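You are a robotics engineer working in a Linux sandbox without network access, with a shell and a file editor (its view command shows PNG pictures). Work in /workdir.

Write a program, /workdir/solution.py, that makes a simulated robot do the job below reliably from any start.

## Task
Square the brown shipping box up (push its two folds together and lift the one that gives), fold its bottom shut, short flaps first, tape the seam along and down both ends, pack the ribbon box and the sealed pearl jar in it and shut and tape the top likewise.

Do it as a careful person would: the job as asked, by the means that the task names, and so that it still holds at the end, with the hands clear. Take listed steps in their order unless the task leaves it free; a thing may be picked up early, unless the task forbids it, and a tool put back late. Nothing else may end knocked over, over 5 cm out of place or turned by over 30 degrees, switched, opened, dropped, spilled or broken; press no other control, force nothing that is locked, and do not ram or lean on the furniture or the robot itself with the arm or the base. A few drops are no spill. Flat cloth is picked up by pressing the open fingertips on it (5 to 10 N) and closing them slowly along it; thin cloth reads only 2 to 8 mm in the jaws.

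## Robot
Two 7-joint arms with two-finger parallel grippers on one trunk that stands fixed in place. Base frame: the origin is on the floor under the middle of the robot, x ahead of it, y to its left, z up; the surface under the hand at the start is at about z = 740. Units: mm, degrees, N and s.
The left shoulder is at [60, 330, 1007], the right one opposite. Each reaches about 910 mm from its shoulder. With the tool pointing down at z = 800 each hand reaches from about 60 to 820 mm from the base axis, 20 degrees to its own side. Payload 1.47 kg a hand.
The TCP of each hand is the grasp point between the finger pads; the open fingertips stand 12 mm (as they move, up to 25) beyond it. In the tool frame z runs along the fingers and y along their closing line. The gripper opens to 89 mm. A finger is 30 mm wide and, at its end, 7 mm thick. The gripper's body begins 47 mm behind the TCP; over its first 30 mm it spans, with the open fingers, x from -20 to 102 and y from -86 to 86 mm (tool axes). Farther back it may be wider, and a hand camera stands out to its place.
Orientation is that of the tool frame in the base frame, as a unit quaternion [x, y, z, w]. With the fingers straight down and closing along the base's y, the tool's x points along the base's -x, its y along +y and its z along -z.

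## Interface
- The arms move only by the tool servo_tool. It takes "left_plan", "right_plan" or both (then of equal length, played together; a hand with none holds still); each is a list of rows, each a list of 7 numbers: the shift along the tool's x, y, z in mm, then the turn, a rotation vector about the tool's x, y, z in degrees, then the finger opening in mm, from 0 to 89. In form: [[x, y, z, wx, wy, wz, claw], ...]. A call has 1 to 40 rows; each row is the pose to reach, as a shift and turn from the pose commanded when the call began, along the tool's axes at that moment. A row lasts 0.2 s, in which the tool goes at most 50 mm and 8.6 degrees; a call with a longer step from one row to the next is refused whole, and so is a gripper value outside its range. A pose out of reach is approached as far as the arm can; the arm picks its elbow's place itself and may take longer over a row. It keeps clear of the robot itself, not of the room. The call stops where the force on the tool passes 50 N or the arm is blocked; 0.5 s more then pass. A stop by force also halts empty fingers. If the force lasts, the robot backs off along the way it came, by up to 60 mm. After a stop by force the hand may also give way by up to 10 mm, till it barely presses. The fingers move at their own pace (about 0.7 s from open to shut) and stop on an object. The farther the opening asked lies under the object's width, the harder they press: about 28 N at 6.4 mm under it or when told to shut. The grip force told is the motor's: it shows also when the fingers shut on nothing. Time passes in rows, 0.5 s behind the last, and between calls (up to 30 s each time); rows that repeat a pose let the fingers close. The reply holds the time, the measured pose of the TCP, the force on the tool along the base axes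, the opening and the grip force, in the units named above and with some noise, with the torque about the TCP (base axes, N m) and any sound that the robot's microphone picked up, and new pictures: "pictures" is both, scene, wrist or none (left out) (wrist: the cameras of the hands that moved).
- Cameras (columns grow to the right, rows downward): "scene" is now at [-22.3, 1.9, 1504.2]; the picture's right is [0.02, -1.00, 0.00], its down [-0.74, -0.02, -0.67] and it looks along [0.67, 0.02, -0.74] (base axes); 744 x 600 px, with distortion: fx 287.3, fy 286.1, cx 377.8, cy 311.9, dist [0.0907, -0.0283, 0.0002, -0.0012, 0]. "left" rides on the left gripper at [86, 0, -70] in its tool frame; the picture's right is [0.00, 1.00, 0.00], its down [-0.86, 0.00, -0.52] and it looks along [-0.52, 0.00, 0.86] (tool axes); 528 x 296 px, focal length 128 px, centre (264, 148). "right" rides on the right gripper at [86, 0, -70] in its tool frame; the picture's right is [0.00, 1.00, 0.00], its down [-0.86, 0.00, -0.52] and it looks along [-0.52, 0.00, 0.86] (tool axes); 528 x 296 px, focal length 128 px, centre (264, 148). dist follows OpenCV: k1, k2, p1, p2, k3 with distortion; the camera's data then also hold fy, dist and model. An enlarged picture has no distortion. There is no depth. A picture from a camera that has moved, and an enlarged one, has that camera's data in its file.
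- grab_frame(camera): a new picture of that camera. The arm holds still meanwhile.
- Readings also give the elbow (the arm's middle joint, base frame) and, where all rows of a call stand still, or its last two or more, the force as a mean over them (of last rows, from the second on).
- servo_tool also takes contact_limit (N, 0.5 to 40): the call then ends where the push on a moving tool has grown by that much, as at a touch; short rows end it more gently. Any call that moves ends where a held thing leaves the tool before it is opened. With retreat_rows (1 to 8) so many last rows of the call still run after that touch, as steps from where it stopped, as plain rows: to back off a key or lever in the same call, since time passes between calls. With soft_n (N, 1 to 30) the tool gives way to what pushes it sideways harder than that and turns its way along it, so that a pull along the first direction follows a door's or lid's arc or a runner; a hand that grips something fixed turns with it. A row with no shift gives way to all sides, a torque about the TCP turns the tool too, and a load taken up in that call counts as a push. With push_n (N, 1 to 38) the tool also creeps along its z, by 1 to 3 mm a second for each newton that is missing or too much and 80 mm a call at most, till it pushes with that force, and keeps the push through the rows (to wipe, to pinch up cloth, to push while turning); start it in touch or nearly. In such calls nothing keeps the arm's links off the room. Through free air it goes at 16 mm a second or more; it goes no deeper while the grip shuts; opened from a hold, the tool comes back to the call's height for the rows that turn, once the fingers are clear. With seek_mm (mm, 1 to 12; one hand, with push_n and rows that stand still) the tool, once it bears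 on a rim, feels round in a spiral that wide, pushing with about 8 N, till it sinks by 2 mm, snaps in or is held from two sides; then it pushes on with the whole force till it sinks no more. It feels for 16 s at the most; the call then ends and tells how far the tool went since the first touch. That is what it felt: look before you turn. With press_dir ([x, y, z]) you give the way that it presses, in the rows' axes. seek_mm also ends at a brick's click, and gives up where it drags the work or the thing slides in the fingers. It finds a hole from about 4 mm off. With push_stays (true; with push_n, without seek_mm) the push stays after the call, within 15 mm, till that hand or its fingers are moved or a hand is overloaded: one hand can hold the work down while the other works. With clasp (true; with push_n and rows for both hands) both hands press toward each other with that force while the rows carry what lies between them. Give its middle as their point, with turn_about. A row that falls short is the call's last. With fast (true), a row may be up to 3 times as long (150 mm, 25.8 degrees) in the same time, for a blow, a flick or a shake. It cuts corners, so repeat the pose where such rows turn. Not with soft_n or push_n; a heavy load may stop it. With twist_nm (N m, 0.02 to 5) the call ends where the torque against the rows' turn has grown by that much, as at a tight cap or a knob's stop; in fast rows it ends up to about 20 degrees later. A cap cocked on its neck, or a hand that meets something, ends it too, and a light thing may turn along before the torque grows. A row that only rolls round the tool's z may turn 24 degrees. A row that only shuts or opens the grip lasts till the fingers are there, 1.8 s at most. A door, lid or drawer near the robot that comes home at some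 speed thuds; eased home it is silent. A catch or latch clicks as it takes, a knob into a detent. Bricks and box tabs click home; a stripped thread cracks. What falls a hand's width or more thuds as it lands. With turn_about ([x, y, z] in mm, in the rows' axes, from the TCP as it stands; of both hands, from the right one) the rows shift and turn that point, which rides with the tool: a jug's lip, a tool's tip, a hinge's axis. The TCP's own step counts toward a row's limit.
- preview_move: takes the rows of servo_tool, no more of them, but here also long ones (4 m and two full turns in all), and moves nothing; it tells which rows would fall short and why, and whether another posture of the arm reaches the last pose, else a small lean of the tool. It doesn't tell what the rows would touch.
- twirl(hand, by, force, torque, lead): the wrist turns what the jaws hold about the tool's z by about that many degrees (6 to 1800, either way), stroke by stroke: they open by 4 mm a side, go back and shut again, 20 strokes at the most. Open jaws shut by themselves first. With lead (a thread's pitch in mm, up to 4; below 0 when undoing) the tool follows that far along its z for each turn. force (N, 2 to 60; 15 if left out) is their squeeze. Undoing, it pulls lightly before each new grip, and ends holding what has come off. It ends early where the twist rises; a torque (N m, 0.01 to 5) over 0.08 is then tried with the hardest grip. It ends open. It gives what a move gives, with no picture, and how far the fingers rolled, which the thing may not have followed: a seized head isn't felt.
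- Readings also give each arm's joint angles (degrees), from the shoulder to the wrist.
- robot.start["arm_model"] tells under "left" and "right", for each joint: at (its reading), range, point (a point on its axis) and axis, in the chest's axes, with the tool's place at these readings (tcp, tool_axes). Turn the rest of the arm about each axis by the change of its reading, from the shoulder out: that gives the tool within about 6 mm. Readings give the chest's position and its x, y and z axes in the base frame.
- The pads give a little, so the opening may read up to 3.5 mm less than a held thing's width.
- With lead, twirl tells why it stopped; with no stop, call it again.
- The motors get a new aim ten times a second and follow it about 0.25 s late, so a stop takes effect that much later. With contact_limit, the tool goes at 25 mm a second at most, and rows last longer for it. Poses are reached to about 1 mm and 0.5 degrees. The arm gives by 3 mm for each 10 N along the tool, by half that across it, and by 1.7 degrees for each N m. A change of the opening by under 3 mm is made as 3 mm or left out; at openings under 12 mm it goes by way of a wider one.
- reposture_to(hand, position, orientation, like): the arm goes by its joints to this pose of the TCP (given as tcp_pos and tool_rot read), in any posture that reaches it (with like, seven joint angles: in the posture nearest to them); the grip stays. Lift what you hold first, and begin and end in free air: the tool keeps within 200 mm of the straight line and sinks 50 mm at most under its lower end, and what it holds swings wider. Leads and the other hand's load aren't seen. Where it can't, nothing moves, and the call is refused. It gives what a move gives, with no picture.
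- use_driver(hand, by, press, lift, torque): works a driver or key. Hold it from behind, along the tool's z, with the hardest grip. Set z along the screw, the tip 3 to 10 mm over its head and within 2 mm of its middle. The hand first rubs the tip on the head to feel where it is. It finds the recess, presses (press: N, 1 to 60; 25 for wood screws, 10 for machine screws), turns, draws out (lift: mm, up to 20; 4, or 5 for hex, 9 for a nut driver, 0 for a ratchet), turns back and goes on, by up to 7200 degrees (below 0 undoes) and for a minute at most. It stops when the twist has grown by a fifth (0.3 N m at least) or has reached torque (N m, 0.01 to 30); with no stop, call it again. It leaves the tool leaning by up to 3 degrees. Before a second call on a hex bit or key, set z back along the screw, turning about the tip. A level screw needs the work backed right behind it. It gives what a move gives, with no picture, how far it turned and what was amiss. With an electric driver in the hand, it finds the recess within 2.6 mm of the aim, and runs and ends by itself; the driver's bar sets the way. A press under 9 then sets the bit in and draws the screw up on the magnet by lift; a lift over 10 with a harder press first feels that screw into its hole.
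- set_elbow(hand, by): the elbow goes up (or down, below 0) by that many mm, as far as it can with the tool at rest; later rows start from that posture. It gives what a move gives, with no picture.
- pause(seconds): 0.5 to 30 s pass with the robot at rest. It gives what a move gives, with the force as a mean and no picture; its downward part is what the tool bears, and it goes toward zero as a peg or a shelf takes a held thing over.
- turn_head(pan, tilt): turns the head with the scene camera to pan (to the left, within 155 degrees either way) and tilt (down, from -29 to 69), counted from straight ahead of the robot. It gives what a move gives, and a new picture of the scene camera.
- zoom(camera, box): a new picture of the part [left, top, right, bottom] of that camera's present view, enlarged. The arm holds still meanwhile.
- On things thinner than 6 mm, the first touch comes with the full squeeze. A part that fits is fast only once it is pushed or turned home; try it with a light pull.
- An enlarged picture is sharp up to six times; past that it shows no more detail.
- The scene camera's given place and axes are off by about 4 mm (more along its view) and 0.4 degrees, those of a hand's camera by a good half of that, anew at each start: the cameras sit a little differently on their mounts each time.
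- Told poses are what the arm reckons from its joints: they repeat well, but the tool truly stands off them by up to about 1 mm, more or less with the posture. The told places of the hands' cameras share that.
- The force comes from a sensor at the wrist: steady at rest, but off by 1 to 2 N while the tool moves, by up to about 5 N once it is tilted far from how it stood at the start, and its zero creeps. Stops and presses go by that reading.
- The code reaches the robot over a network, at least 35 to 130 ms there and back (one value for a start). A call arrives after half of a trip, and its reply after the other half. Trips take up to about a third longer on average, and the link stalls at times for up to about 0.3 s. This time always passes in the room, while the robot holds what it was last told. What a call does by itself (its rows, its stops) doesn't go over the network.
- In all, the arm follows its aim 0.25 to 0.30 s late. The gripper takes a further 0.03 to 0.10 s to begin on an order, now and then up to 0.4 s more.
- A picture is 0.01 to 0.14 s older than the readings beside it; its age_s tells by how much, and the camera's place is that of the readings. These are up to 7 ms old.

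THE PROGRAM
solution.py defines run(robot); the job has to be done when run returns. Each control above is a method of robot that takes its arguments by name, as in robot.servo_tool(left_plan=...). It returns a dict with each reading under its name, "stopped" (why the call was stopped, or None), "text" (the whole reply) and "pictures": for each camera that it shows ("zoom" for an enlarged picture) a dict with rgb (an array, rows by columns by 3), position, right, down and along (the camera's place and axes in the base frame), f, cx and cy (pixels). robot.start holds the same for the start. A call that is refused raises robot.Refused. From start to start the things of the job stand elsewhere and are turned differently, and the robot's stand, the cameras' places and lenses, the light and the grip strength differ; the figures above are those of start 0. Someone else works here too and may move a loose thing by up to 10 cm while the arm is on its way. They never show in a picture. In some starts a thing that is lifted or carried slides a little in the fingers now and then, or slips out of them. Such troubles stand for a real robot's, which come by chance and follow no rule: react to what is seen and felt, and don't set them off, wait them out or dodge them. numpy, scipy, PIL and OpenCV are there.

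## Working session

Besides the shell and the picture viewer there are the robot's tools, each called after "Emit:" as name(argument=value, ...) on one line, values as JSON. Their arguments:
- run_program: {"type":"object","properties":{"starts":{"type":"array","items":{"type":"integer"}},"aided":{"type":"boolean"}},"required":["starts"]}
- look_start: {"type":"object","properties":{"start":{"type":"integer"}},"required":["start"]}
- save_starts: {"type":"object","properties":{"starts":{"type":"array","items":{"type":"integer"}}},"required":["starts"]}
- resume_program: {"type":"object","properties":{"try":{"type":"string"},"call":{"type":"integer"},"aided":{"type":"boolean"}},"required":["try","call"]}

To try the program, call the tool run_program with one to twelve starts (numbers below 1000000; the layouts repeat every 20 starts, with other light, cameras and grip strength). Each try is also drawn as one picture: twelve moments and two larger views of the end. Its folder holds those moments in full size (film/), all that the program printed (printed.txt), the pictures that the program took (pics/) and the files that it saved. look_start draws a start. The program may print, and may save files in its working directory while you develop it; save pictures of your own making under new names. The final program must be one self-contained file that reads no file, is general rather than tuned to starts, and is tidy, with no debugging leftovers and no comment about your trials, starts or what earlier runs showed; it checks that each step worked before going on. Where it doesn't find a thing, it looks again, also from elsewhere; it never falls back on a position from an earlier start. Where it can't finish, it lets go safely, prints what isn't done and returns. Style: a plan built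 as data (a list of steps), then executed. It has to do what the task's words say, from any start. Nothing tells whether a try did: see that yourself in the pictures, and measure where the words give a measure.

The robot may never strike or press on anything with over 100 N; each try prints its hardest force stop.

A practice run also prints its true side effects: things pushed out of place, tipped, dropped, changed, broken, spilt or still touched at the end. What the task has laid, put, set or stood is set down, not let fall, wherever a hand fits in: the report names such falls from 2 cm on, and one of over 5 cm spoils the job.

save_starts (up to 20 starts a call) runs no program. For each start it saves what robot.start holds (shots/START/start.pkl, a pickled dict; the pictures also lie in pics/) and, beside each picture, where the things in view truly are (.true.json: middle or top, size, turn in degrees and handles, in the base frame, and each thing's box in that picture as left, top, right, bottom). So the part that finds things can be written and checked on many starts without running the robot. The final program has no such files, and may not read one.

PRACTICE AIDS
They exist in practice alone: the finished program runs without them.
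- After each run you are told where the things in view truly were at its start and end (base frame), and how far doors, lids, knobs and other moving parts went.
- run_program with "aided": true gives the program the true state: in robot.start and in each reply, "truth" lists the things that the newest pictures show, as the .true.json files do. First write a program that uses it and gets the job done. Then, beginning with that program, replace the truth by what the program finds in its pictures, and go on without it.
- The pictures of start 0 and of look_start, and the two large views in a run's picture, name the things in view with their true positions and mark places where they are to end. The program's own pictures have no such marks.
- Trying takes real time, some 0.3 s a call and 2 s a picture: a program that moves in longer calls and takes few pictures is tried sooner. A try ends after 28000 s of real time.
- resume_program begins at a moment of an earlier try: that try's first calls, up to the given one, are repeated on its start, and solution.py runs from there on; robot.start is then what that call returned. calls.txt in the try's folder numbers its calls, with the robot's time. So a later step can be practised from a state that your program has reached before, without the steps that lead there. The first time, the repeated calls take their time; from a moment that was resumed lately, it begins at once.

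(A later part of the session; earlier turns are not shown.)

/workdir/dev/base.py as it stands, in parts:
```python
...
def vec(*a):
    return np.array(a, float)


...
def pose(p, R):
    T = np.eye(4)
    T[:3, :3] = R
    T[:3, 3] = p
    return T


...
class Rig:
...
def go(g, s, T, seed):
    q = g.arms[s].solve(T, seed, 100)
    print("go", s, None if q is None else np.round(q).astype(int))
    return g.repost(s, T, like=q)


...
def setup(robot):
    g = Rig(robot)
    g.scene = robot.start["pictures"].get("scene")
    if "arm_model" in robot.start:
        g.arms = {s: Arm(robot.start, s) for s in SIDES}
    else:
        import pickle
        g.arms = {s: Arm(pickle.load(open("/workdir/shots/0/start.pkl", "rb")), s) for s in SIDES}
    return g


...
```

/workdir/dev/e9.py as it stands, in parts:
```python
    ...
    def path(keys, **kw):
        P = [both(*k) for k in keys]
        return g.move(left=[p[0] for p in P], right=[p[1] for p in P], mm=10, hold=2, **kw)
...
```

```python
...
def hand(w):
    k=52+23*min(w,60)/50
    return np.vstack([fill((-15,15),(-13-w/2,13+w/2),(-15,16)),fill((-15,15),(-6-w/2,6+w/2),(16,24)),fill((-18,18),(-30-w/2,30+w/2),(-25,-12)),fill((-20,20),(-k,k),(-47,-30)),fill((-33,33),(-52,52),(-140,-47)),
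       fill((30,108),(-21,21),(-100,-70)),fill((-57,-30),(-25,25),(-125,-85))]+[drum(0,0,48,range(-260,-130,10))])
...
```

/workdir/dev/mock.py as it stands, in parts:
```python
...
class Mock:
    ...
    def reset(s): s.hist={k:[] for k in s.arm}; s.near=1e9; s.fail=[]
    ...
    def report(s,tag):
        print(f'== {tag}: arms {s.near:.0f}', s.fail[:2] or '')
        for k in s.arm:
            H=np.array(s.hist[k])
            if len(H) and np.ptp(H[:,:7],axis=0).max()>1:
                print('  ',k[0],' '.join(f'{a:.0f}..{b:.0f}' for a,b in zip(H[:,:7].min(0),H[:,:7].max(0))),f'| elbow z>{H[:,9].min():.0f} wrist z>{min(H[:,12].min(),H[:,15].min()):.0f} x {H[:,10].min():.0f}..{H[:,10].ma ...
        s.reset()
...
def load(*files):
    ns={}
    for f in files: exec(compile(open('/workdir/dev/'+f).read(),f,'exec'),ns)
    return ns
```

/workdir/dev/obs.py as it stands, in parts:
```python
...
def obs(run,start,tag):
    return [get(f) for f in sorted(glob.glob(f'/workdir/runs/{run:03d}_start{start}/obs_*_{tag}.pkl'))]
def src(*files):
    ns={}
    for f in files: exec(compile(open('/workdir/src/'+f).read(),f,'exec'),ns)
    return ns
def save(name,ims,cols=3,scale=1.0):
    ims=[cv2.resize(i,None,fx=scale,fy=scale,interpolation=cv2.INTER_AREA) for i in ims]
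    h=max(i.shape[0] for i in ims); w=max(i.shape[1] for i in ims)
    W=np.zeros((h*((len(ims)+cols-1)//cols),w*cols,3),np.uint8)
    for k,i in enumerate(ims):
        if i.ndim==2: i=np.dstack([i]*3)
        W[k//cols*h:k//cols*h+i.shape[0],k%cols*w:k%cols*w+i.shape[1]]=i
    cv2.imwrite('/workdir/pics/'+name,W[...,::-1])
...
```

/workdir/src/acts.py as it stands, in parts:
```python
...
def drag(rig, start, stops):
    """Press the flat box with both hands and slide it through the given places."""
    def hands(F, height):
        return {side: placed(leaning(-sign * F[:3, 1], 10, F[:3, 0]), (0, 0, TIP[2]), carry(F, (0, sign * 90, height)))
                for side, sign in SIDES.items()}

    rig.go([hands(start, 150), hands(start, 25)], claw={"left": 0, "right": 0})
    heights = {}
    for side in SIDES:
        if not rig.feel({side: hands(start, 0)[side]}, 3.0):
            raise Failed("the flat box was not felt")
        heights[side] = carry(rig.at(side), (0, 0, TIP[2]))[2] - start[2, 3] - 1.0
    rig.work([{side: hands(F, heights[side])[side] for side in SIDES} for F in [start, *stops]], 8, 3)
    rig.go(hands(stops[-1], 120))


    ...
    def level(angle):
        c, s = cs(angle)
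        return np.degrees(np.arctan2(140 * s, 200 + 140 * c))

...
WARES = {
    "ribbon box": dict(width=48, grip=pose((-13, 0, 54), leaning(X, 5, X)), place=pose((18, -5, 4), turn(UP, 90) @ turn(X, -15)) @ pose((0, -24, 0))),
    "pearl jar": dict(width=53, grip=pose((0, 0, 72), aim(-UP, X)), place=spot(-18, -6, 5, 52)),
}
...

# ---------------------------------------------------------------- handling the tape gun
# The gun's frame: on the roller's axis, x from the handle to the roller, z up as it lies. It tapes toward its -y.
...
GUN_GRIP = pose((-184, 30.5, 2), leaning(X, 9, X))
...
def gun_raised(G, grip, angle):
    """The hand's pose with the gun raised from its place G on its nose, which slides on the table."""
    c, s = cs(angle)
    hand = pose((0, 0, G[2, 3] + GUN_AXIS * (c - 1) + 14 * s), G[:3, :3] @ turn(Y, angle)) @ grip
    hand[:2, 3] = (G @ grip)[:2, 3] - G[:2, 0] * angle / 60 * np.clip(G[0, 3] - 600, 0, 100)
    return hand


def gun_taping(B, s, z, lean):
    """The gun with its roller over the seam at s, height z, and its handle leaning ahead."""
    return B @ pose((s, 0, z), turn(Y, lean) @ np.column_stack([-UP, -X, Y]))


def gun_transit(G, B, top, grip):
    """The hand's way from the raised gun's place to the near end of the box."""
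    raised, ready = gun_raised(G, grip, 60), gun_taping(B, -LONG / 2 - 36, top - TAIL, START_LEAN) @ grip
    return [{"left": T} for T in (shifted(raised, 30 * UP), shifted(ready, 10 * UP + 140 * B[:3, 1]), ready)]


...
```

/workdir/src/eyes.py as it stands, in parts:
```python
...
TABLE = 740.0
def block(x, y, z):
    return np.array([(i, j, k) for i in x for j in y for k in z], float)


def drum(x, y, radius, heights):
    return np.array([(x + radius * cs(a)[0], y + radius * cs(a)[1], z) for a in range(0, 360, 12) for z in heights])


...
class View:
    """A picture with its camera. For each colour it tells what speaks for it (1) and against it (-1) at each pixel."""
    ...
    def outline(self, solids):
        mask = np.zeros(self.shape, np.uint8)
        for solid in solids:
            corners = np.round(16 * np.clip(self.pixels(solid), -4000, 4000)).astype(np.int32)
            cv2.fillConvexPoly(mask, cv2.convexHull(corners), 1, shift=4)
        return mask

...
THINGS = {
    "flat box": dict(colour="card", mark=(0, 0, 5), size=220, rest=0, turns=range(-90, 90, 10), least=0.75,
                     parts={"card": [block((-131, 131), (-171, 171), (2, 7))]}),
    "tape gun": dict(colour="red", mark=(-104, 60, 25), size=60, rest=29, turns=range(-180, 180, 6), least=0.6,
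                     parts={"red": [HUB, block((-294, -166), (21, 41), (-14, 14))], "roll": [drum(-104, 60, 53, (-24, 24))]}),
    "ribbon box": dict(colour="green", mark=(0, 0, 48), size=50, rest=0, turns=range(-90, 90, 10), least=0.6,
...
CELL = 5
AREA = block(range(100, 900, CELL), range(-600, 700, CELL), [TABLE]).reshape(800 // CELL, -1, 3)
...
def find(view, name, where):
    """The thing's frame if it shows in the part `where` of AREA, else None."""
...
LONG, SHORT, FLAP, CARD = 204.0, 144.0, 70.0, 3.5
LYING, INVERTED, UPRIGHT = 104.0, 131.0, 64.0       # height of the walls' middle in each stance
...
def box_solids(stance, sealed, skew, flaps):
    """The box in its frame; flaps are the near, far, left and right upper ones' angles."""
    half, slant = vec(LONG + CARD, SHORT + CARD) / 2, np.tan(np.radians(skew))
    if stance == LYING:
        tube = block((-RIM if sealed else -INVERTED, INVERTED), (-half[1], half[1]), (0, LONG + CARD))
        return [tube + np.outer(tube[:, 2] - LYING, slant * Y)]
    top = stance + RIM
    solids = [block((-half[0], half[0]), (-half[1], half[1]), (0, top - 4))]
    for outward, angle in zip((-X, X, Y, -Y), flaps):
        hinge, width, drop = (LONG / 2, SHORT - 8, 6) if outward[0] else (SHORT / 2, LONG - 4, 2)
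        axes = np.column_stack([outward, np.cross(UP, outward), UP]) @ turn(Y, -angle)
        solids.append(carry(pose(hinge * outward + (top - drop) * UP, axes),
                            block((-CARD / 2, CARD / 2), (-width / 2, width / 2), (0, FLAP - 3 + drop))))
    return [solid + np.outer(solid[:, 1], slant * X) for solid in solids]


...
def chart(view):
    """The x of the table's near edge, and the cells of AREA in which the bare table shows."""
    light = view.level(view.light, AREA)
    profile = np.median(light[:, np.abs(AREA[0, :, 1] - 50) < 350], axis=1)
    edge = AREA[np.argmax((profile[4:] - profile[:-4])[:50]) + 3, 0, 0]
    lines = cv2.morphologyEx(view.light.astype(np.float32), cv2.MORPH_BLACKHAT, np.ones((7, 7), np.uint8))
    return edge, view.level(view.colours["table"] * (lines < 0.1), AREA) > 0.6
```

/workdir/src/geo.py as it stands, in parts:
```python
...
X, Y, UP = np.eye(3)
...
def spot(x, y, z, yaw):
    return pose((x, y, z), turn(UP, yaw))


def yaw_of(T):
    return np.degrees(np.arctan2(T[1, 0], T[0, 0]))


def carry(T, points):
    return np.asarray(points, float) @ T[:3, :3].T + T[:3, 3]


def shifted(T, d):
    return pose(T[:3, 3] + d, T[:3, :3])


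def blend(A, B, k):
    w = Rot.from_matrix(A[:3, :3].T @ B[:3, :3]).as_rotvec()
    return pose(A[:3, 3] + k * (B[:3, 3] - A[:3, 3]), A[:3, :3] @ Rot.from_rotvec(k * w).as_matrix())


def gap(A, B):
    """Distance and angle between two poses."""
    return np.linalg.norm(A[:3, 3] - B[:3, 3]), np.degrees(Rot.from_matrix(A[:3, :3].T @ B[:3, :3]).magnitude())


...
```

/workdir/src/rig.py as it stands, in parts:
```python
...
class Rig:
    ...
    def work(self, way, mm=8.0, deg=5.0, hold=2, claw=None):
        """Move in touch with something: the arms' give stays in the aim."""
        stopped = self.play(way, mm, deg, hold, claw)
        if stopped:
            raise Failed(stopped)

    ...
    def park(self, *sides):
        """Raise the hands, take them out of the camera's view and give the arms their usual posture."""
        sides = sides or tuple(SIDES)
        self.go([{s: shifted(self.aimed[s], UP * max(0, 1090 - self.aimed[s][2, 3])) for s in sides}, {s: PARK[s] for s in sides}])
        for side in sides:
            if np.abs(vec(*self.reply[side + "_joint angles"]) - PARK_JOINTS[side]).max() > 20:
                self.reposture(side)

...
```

View /workdir/pics/m2.png

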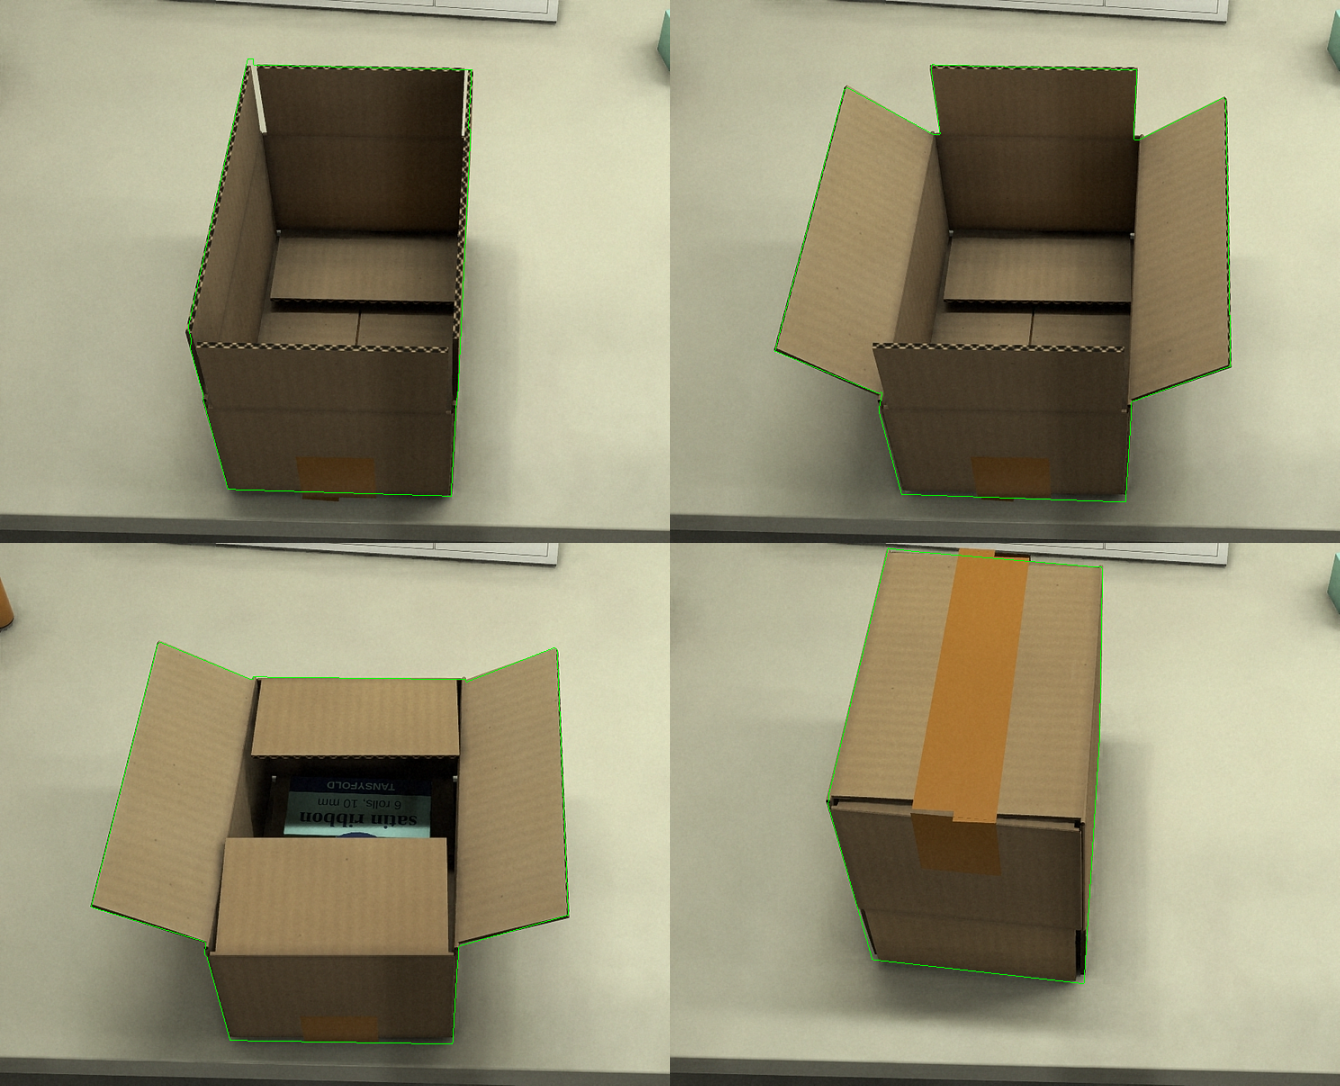

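```bash
cd /workdir && python3 - <<'EOF'
s=open('/workdir/src/eyes.py').read()
s=s.replace("half, slant = vec(LONG + CARD, SHORT + CARD) / 2,","half, slant = vec(LONG + 1, SHORT + 1) / 2,")
s=s.replace("(-half[1], half[1]), (0, top - 4))]","(-half[1], half[1]), (3 * sealed, top - 7))]")
s=s.replace("(LONG / 2, SHORT - 8, 6) if outward[0] else (SHORT / 2, LONG - 4, 2)","(LONG / 2, SHORT - 11, 6) if outward[0] else (SHORT / 2, LONG - 10, 2)")
s=s.replace("(0, FLAP - 3 + drop))))","(0, FLAP - 1))))")
open('/workdir/src/eyes.py','w').write(s)
EOF
cd dev; cat > t4.py <<'EOF'
import sys; sys.path.insert(0,'/workdir/dev')
from mock import *
old=load('base.py','kin.py')
import ghost
ns=ghost.ns; globals().update({k:v for k,v in ns.items() if k not in('print',)})
print({k:[j['range'] for j in v['joints']] if 'joints' in v else list(v) for k,v in pickle.load(open('/workdir/shots/0/start.pkl','rb'))['arm_model'].items() if k=='left'})
GUN=np.vstack([drum(0,0,12,(-24,24)),drum(-104,60,53,(-24,24)),block((-296,-166),(20,42),(-15,15))])
B=spot(400,60,740,0)
for top in (195,128):
    out=[]
    for s,z,l in ((94,9,52),(109,-2,52),(109,-62,52),(111,-62,39),(137,-62,40),(137,50,25)):
        G=gun_taping(B,s,top+z,l)
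        for P in (carry(G,GUN),carry(G@GUN_GRIP,ghost.hand(22))):
            P=carry(np.linalg.inv(B),P); P=P[P[:,2]<275]
            out.append(round((P[:,0]-P[:,2]*.577).max()) if len(P) else None)
    print(top,out)
for xb,yb,yaw in ((350,0,0),(350,60,0),(375,0,0),(375,60,0),(375,120,0),(400,60,0),(445,120,0)):
    m=Mock(old); rig=Rig(m); rig.park(); m.reset()
    B=spot(xb,yb,740,yaw); G=spot(480,430,769,-12)@pose((142,-50.5,0)); H=GUN_GRIP
    for top in (195,128):
      try:
        rig.go({"left":G@H}); rig.work([{"left": gun_raised(G,H,a)} for a in range(6,61,6)])
        rig.go(gun_transit(G,B,top,H))
        P=lambda s,z,l:{"left":gun_taping(B,s,top+z,l)@H}
        rig.go([P(-135,-55,3),P(-112,10,3),P(-25,10,5)]); m.report(f'{xb} {yb} {top}')
      except Failed as e: print(e)
      rig.park(); m.reset()
EOF
python3 t4.py
```

```text
{'left': ['at', 'range', 'point', 'axis', 'slides', 'tcp', 'tool_axes']}
195 [11, 10, 39, 106, 83, 158, 48, 107, 74, 139, 9, None]
128 [65, 141, 87, 163, 178, 197, 87, 147, 113, 177, 48, 15]
== 350 0 195: arms 422 [('left', [191.0, 114.0, 1073.0]), ('left', [191.0, 86.0, 1071.0])]
   l -26..10 -85..26 -26..38 93..179 -10..119 15..121 -43..90 | elbow z>1074 wrist z>919 x 117..565
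== 350 0 128: arms 437 [('left', [191.0, 142.0, 1008.0]), ('left', [191.0, 114.0, 1006.0])]
   l -8..15 -64..26 -26..29 93..179 -10..118 15..118 -43..74 | elbow z>1178 wrist z>919 x 135..565
== 350 60 195: arms 480 [('left', [191.0, 90.0, 1067.0]), ('left', [191.0, 62.0, 1065.0])]
   l -23..10 -84..26 -29..21 93..181 -10..96 15..122 -43..87 | elbow z>1090 wrist z>919 x 119..565
== 350 60 128: arms 494 [('left', [191.0, 174.0, 1006.0]), ('left', [191.0, 146.0, 1004.0])]
   l -23..10 -74..26 -30..18 93..179 -10..94 15..119 -43..77 | elbow z>1138 wrist z>919 x 131..565
== 375 0 195: arms 419 
   l -10..10 -74..26 -26..27 93..178 -10..110 15..122 -43..81 | elbow z>1139 wrist z>919 x 145..565
== 375 0 128: arms 434 [('left', [216.0, 114.0, 1006.0]), ('left', [216.0, 86.0, 1004.0])]
   l -18..5 -60..25 -11..36 93..181 -13..121 14..118 -40..71 | elbow z>1199 wrist z>919 x 153..565
== 375 60 195: arms 478 
   l -17..10 -74..26 -29..13 93..179 -10..93 15..123 -43..81 | elbow z>1138 wrist z>919 x 145..565
== 375 60 128: arms 491 [('left', [216.0, 118.0, 1002.0]), ('left', [216.0, 90.0, 1000.0])]
   l -24..-0 -63..25 -19..16 93..181 -13..96 14..119 -40..70 | elbow z>1184 wrist z>919 x 156..565
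== 375 120 195: arms 537 
   l -21..10 -70..26 -33..2 93..177 -10..79 15..124 -43..78 | elbow z>1155 wrist z>919 x 146..565
== 375 120 128: arms 549 [('left', [216.0, 122.0, 998.0]), ('left', [216.0, 122.0, 998.0])]
   l -22..5 -61..26 -31..-2 93..181 -11..77 15..120 -42..68 | elbow z>1196 wrist z>919 x 157..565
== 400 60 195: arms 476 
   l -12..10 -62..26 -29..8 93..174 -10..91 15..124 -43..77 | elbow z>1191 wrist z>919 x 173..565
== 400 60 128: arms 490 
   l -12..10 -52..26 -28..4 93..179 -11..93 15..120 -42..66 | elbow z>1230 wrist z>919 x 182..565
== 445 120 195: arms 535 
   l -8..10 -45..26 -34..-7 91..166 -10..77 15..127 -43..71 | elbow z>1247 wrist z>919 x 223..567
== 445 120 128: arms 548 
   l 4..21 -40..28 -45..-13 92..170 -8..76 15..124 -45..61 | elbow z>1244 wrist z>919 x 232..568
```

```bash
cd /workdir && python3 - <<'EOF'
import pickle
print(pickle.load(open('/workdir/shots/0/start.pkl','rb'))['arm_model']['left']['range'])
EOF
cat > src/bench.py <<'EOF'


# ---------------------------------------------------------------- making room
# A footprint is a set of points on the table; its clearance is their least distance from anything in the way.

def patch(x, y):
    return block(*(np.linspace(a, b, int((b - a) / 12) + 2) for a, b in (x, y)), [0])


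FLAT = patch((-131, 131), (-171, 171))
PUSH_LANE = patch((-33, 33), (-330, 262))
ROLL_LANE = patch((-168, 168), (-78, 78))
OPEN_BOX = patch((-108, 108), (-136, 136))
FINGER_ROOM = np.vstack([patch((-15, 15), (-50, -35)), patch((-15, 15), (35, 50))])
HAND_ROOM = np.vstack([patch((-30, 30), (-82, 82)), patch((-60, 105), (-25, 25))])
FOOTPRINTS = {"tape gun": np.vstack([drum(-104, 60, 54, [0]), block((12,), (-13, 50), [0]), block((-296,), (20, 42), [0]), block((-170,), (-3,), [0])]),
              "ribbon box": block((-50, 50), (-24, 24), [0]), "pearl jar": drum(0, 0, 27, [0])}


def cells(points):
    index = np.rint((points[..., :2] - AREA[0, 0, :2]) / CELL).astype(int)
    return np.clip(index, 0, np.array(AREA.shape[:2]) - 1)


def covered(*solids):
    mask = np.zeros(AREA.shape[:2], np.uint8)
    for solid in solids:
        cv2.fillConvexPoly(mask, cv2.convexHull(cells(solid)[:, ::-1].astype(np.int32)), 1)
    return mask > 0


def distances(taken):
    return cv2.distanceTransform((~taken).astype(np.uint8), cv2.DIST_L2, 5) * CELL


def clearance(room, footprint, T):
    return room[tuple(cells(carry(T, footprint)).T)].min()


class Bench:
    """The table: its near edge, what is fixed on it, and where the loose things lie."""

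    def __init__(self, view, things):
        self.things = things
        self.edge, bare = chart(view)
        solids = [carry(T, solid) for name, T in things.items() for solids in THINGS[name]["parts"].values() for solid in solids]
        solids += [carry(T, FOOTPRINTS[name] + (z - THINGS[name]["rest"]) * UP) for name, T in things.items() if name in FOOTPRINTS for z in (0, 30, 60)]
        known = cv2.dilate((view.level(view.outline(solids), AREA) > 0).astype(np.uint8), np.ones((5, 5), np.uint8)) > 0
        other = (~bare & ~known & (AREA[..., 0] > self.edge + 15)).astype(np.uint8)
        other = cv2.morphologyEx(other, cv2.MORPH_CLOSE, np.ones((3, 3), np.uint8))
        self.fixed = cv2.morphologyEx(other, cv2.MORPH_OPEN, np.ones((3, 3), np.uint8)) > 0
        ahead = self.fixed & (np.abs(AREA[..., 1] - 100) < 200) & (AREA[..., 0] > self.edge + 200)
        self.foot = AREA[ahead][:, 0].min(initial=AREA[-1, 0, 0])

    def taken(self, without=()):
        return self.fixed | covered(*(carry(T, FOOTPRINTS[name]) for name, T in self.things.items() if name in FOOTPRINTS and name not in without))

    def site(self, stance, y):
        """Where the box stands to be taped: the gun has to pass between it and the leaflet, and the arm before it."""
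        x = np.clip(self.foot - (185 if stance == INVERTED else 220), self.edge + 115, 445)
        return spot(x, y, TABLE, -np.clip((405 - x) / 3.5, 0, 10))

    def grasp(self, name, W, box=None, without=()):
        """The ware's frame, turned for the roomiest grasp, and how much room the hand has."""
        low = distances(self.taken((name, *without)))
        tall = distances(self.fixed | covered(*([] if box is None else [carry(box, OPEN_BOX)])))
        outward = np.degrees(np.arctan2(W[1, 3] + 330, W[0, 3] - 60))
        twists = np.arange(-105, 106, 15) if name == "pearl jar" else (yaw_of(W) - outward) % 180 - vec(0, 180)
        options = []
        for twist in twists[np.abs(twists) < 125]:
            frame = spot(*W[:3, 3], outward + twist)
            hand = frame @ pose(WARES[name]["grip"][:3, 3])
            options.append((min(clearance(low, FINGER_ROOM, hand) + 5, clearance(tall, HAND_ROOM, hand), 25), -abs(twist), len(options), frame))
        room, _, _, frame = max(options)
        return frame, room

    def slide(self, room, goal):
        """A free way for the flat box to the goal, as a list of frames, or None."""
        start = self.things["flat box"]
        least = min(10, clearance(room, FLAT, start))
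        for dx, dy in sorted(block(range(-100, 61, 20), range(-80, 81, 20), [0])[:, :2].tolist(), key=np.linalg.norm):
            way = [shifted(blend(start, goal, k), vec(dx, dy, 0) * min(1, 3 * k, 3 - 3 * k)) for k in np.linspace(0, 1, 13)]
            if all(clearance(room, FLAT, F) >= least and F[0, 3] > min(start[0, 3], self.edge + 90) - 1 for F in way):
                return way
        return None

    def layout(self, without=()):
        """The flat box's way, the line of the push and the standing box's y, with those wares set aside; or None."""
        room, start = distances(self.taken(without)), self.things["flat box"]
        sites = {}
        for y in range(0, 141, 20):
            hands = [self.grasp(name, self.things[name], self.site(UPRIGHT, y), (*without, *list(WARES)[:k]))[1]
                     for k, name in enumerate(WARES) if name not in without]
            free = min(*(clearance(room, ROLL_LANE, self.site(stance, y)) for stance in (INVERTED, UPRIGHT)), *hands, 25)
            if free >= 10:
                sites[y] = 4 * free - abs(y - 60) / 4
        options = []
        frames = [spot(x, y, TABLE, yaw) for x in np.arange(max(340, self.edge + 100), 521, 15) for y in range(-30, 211, 15) for yaw in range(-15, 16, 5)]
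        for F in frames + [start] * bool(abs(yaw_of(start)) < 18 and start[0, 3] > self.edge + 90):
            flat = clearance(room, FLAT, F)
            for line in range(-40, 41, 20) if flat >= 10 else ():
                free = min(flat + 5, clearance(room, PUSH_LANE + line * X, F), 30)
                cost = gap(F, start)[0] / 10 + abs(yaw_of(F)) + abs(line) / 3 + abs(F[0, 3] - 430) / 10 + abs(F[1, 3] - 120) / 10 + 25 * (F is not start)
                if free >= 12:
                    options.append((cost - 4 * free, len(options), F, line))
        for _, _, F, line in sorted(options)[:60]:
            tube = F @ pose((0, -100, 0))
            ys = [y for y in sites if all(clearance(room, ROLL_LANE, blend(tube, self.site(INVERTED, y), k)) >= 10 for k in (0.3, 0.5, 0.7))]
            if ys and (way := [] if F is start else self.slide(room, F)) is not None:
                return way, line, max(ys, key=sites.get)
        return None
EOF
cat > dev/v13.py <<'EOF'
from obs import *
import time
ns=src('geo.py','rig.py','eyes.py','acts.py','bench.py','devx.py'); globals().update(ns)
M=pickle.load(open('mounts.pkl','rb')); ims=[]
def chartpic(b,L):
    im=np.full(AREA.shape,255,np.uint8); im[b.fixed]=90; im[b.taken()&~b.fixed]=(0,120,0); im[AREA[...,0]<b.edge]=40
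    im=cv2.resize(im,None,fx=2,fy=2,interpolation=cv2.INTER_NEAREST)
    def box(T,P,c): cv2.polylines(im,[cv2.convexHull((cells(carry(T,P))[:,::-1]*2).astype(np.int32))],True,c,1)
    box(b.things['flat box'],FLAT,(150,100,0))
    if L:
        F=L[0][-1] if L[0] else b.things['flat box']; box(F,FLAT,(255,0,0)); box(F,PUSH_LANE+L[1]*X,(255,0,255)); box(b.site(UPRIGHT,L[2]),OPEN_BOX,(0,0,255))
    return im[::-1,::-1][20:-20,20:-60]
if __name__=='__main__':
  for s in range(10):
    w=obs(41,s,'wide')[0]; v=View(w['cam'],*M[s]); t=time.time()
    b=Bench(v,{n:find(v,n,AREA[...,0]>200) for n in THINGS})
    for without in ((),('pearl jar',),('ribbon box',),tuple(WARES)):
        L=b.layout(without)
        if L: break
    F=L and (L[0][-1] if L[0] else b.things['flat box'])
    print(s,b.edge,b.foot,without,L and (len(L[0]),np.round(F[:2,3]),round(yaw_of(F)),L[1:]),round(time.time()-t,1))
    ims.append(chartpic(b,L))
  save('m1.png',ims,3)
EOF
cd dev; python3 v13.py
```

```text
[[-175.0, 175.0], [-116.0, 118.0], [-175.0, 175.0], [-3.0, 181.0], [-175.0, 175.0], [-95.0, 178.0], [-175.0, 175.0]]
0 280.0 730.0 () (13, array([425., 105.]), 0, (0, 60)) 0.8
1 230.0 590.0 () (13, array([355., 120.]), -5, (0, 60)) 0.6
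2 280.0 725.0 () (13, array([395.,  45.]), -10, (-20, 60)) 0.6
3 280.0 700.0 () (13, array([380.,  90.]), -10, (-40, 80)) 0.5
4 330.0 800.0 () (13, array([460., 120.]), 10, (0, 100)) 0.4
5 280.0 700.0 () (13, array([380., 105.]), 0, (-20, 80)) 0.4
6 230.0 695.0 () (13, array([415.,  15.]), 0, (0, 60)) 0.5
7 230.0 690.0 () (13, array([445., 135.]), 15, (0, 120)) 0.5
8 330.0 800.0 () (13, array([430., 120.]), 0, (0, 80)) 0.4
9 280.0 705.0 () (13, array([410.,  90.]), 15, (0, 100)) 0.4
```

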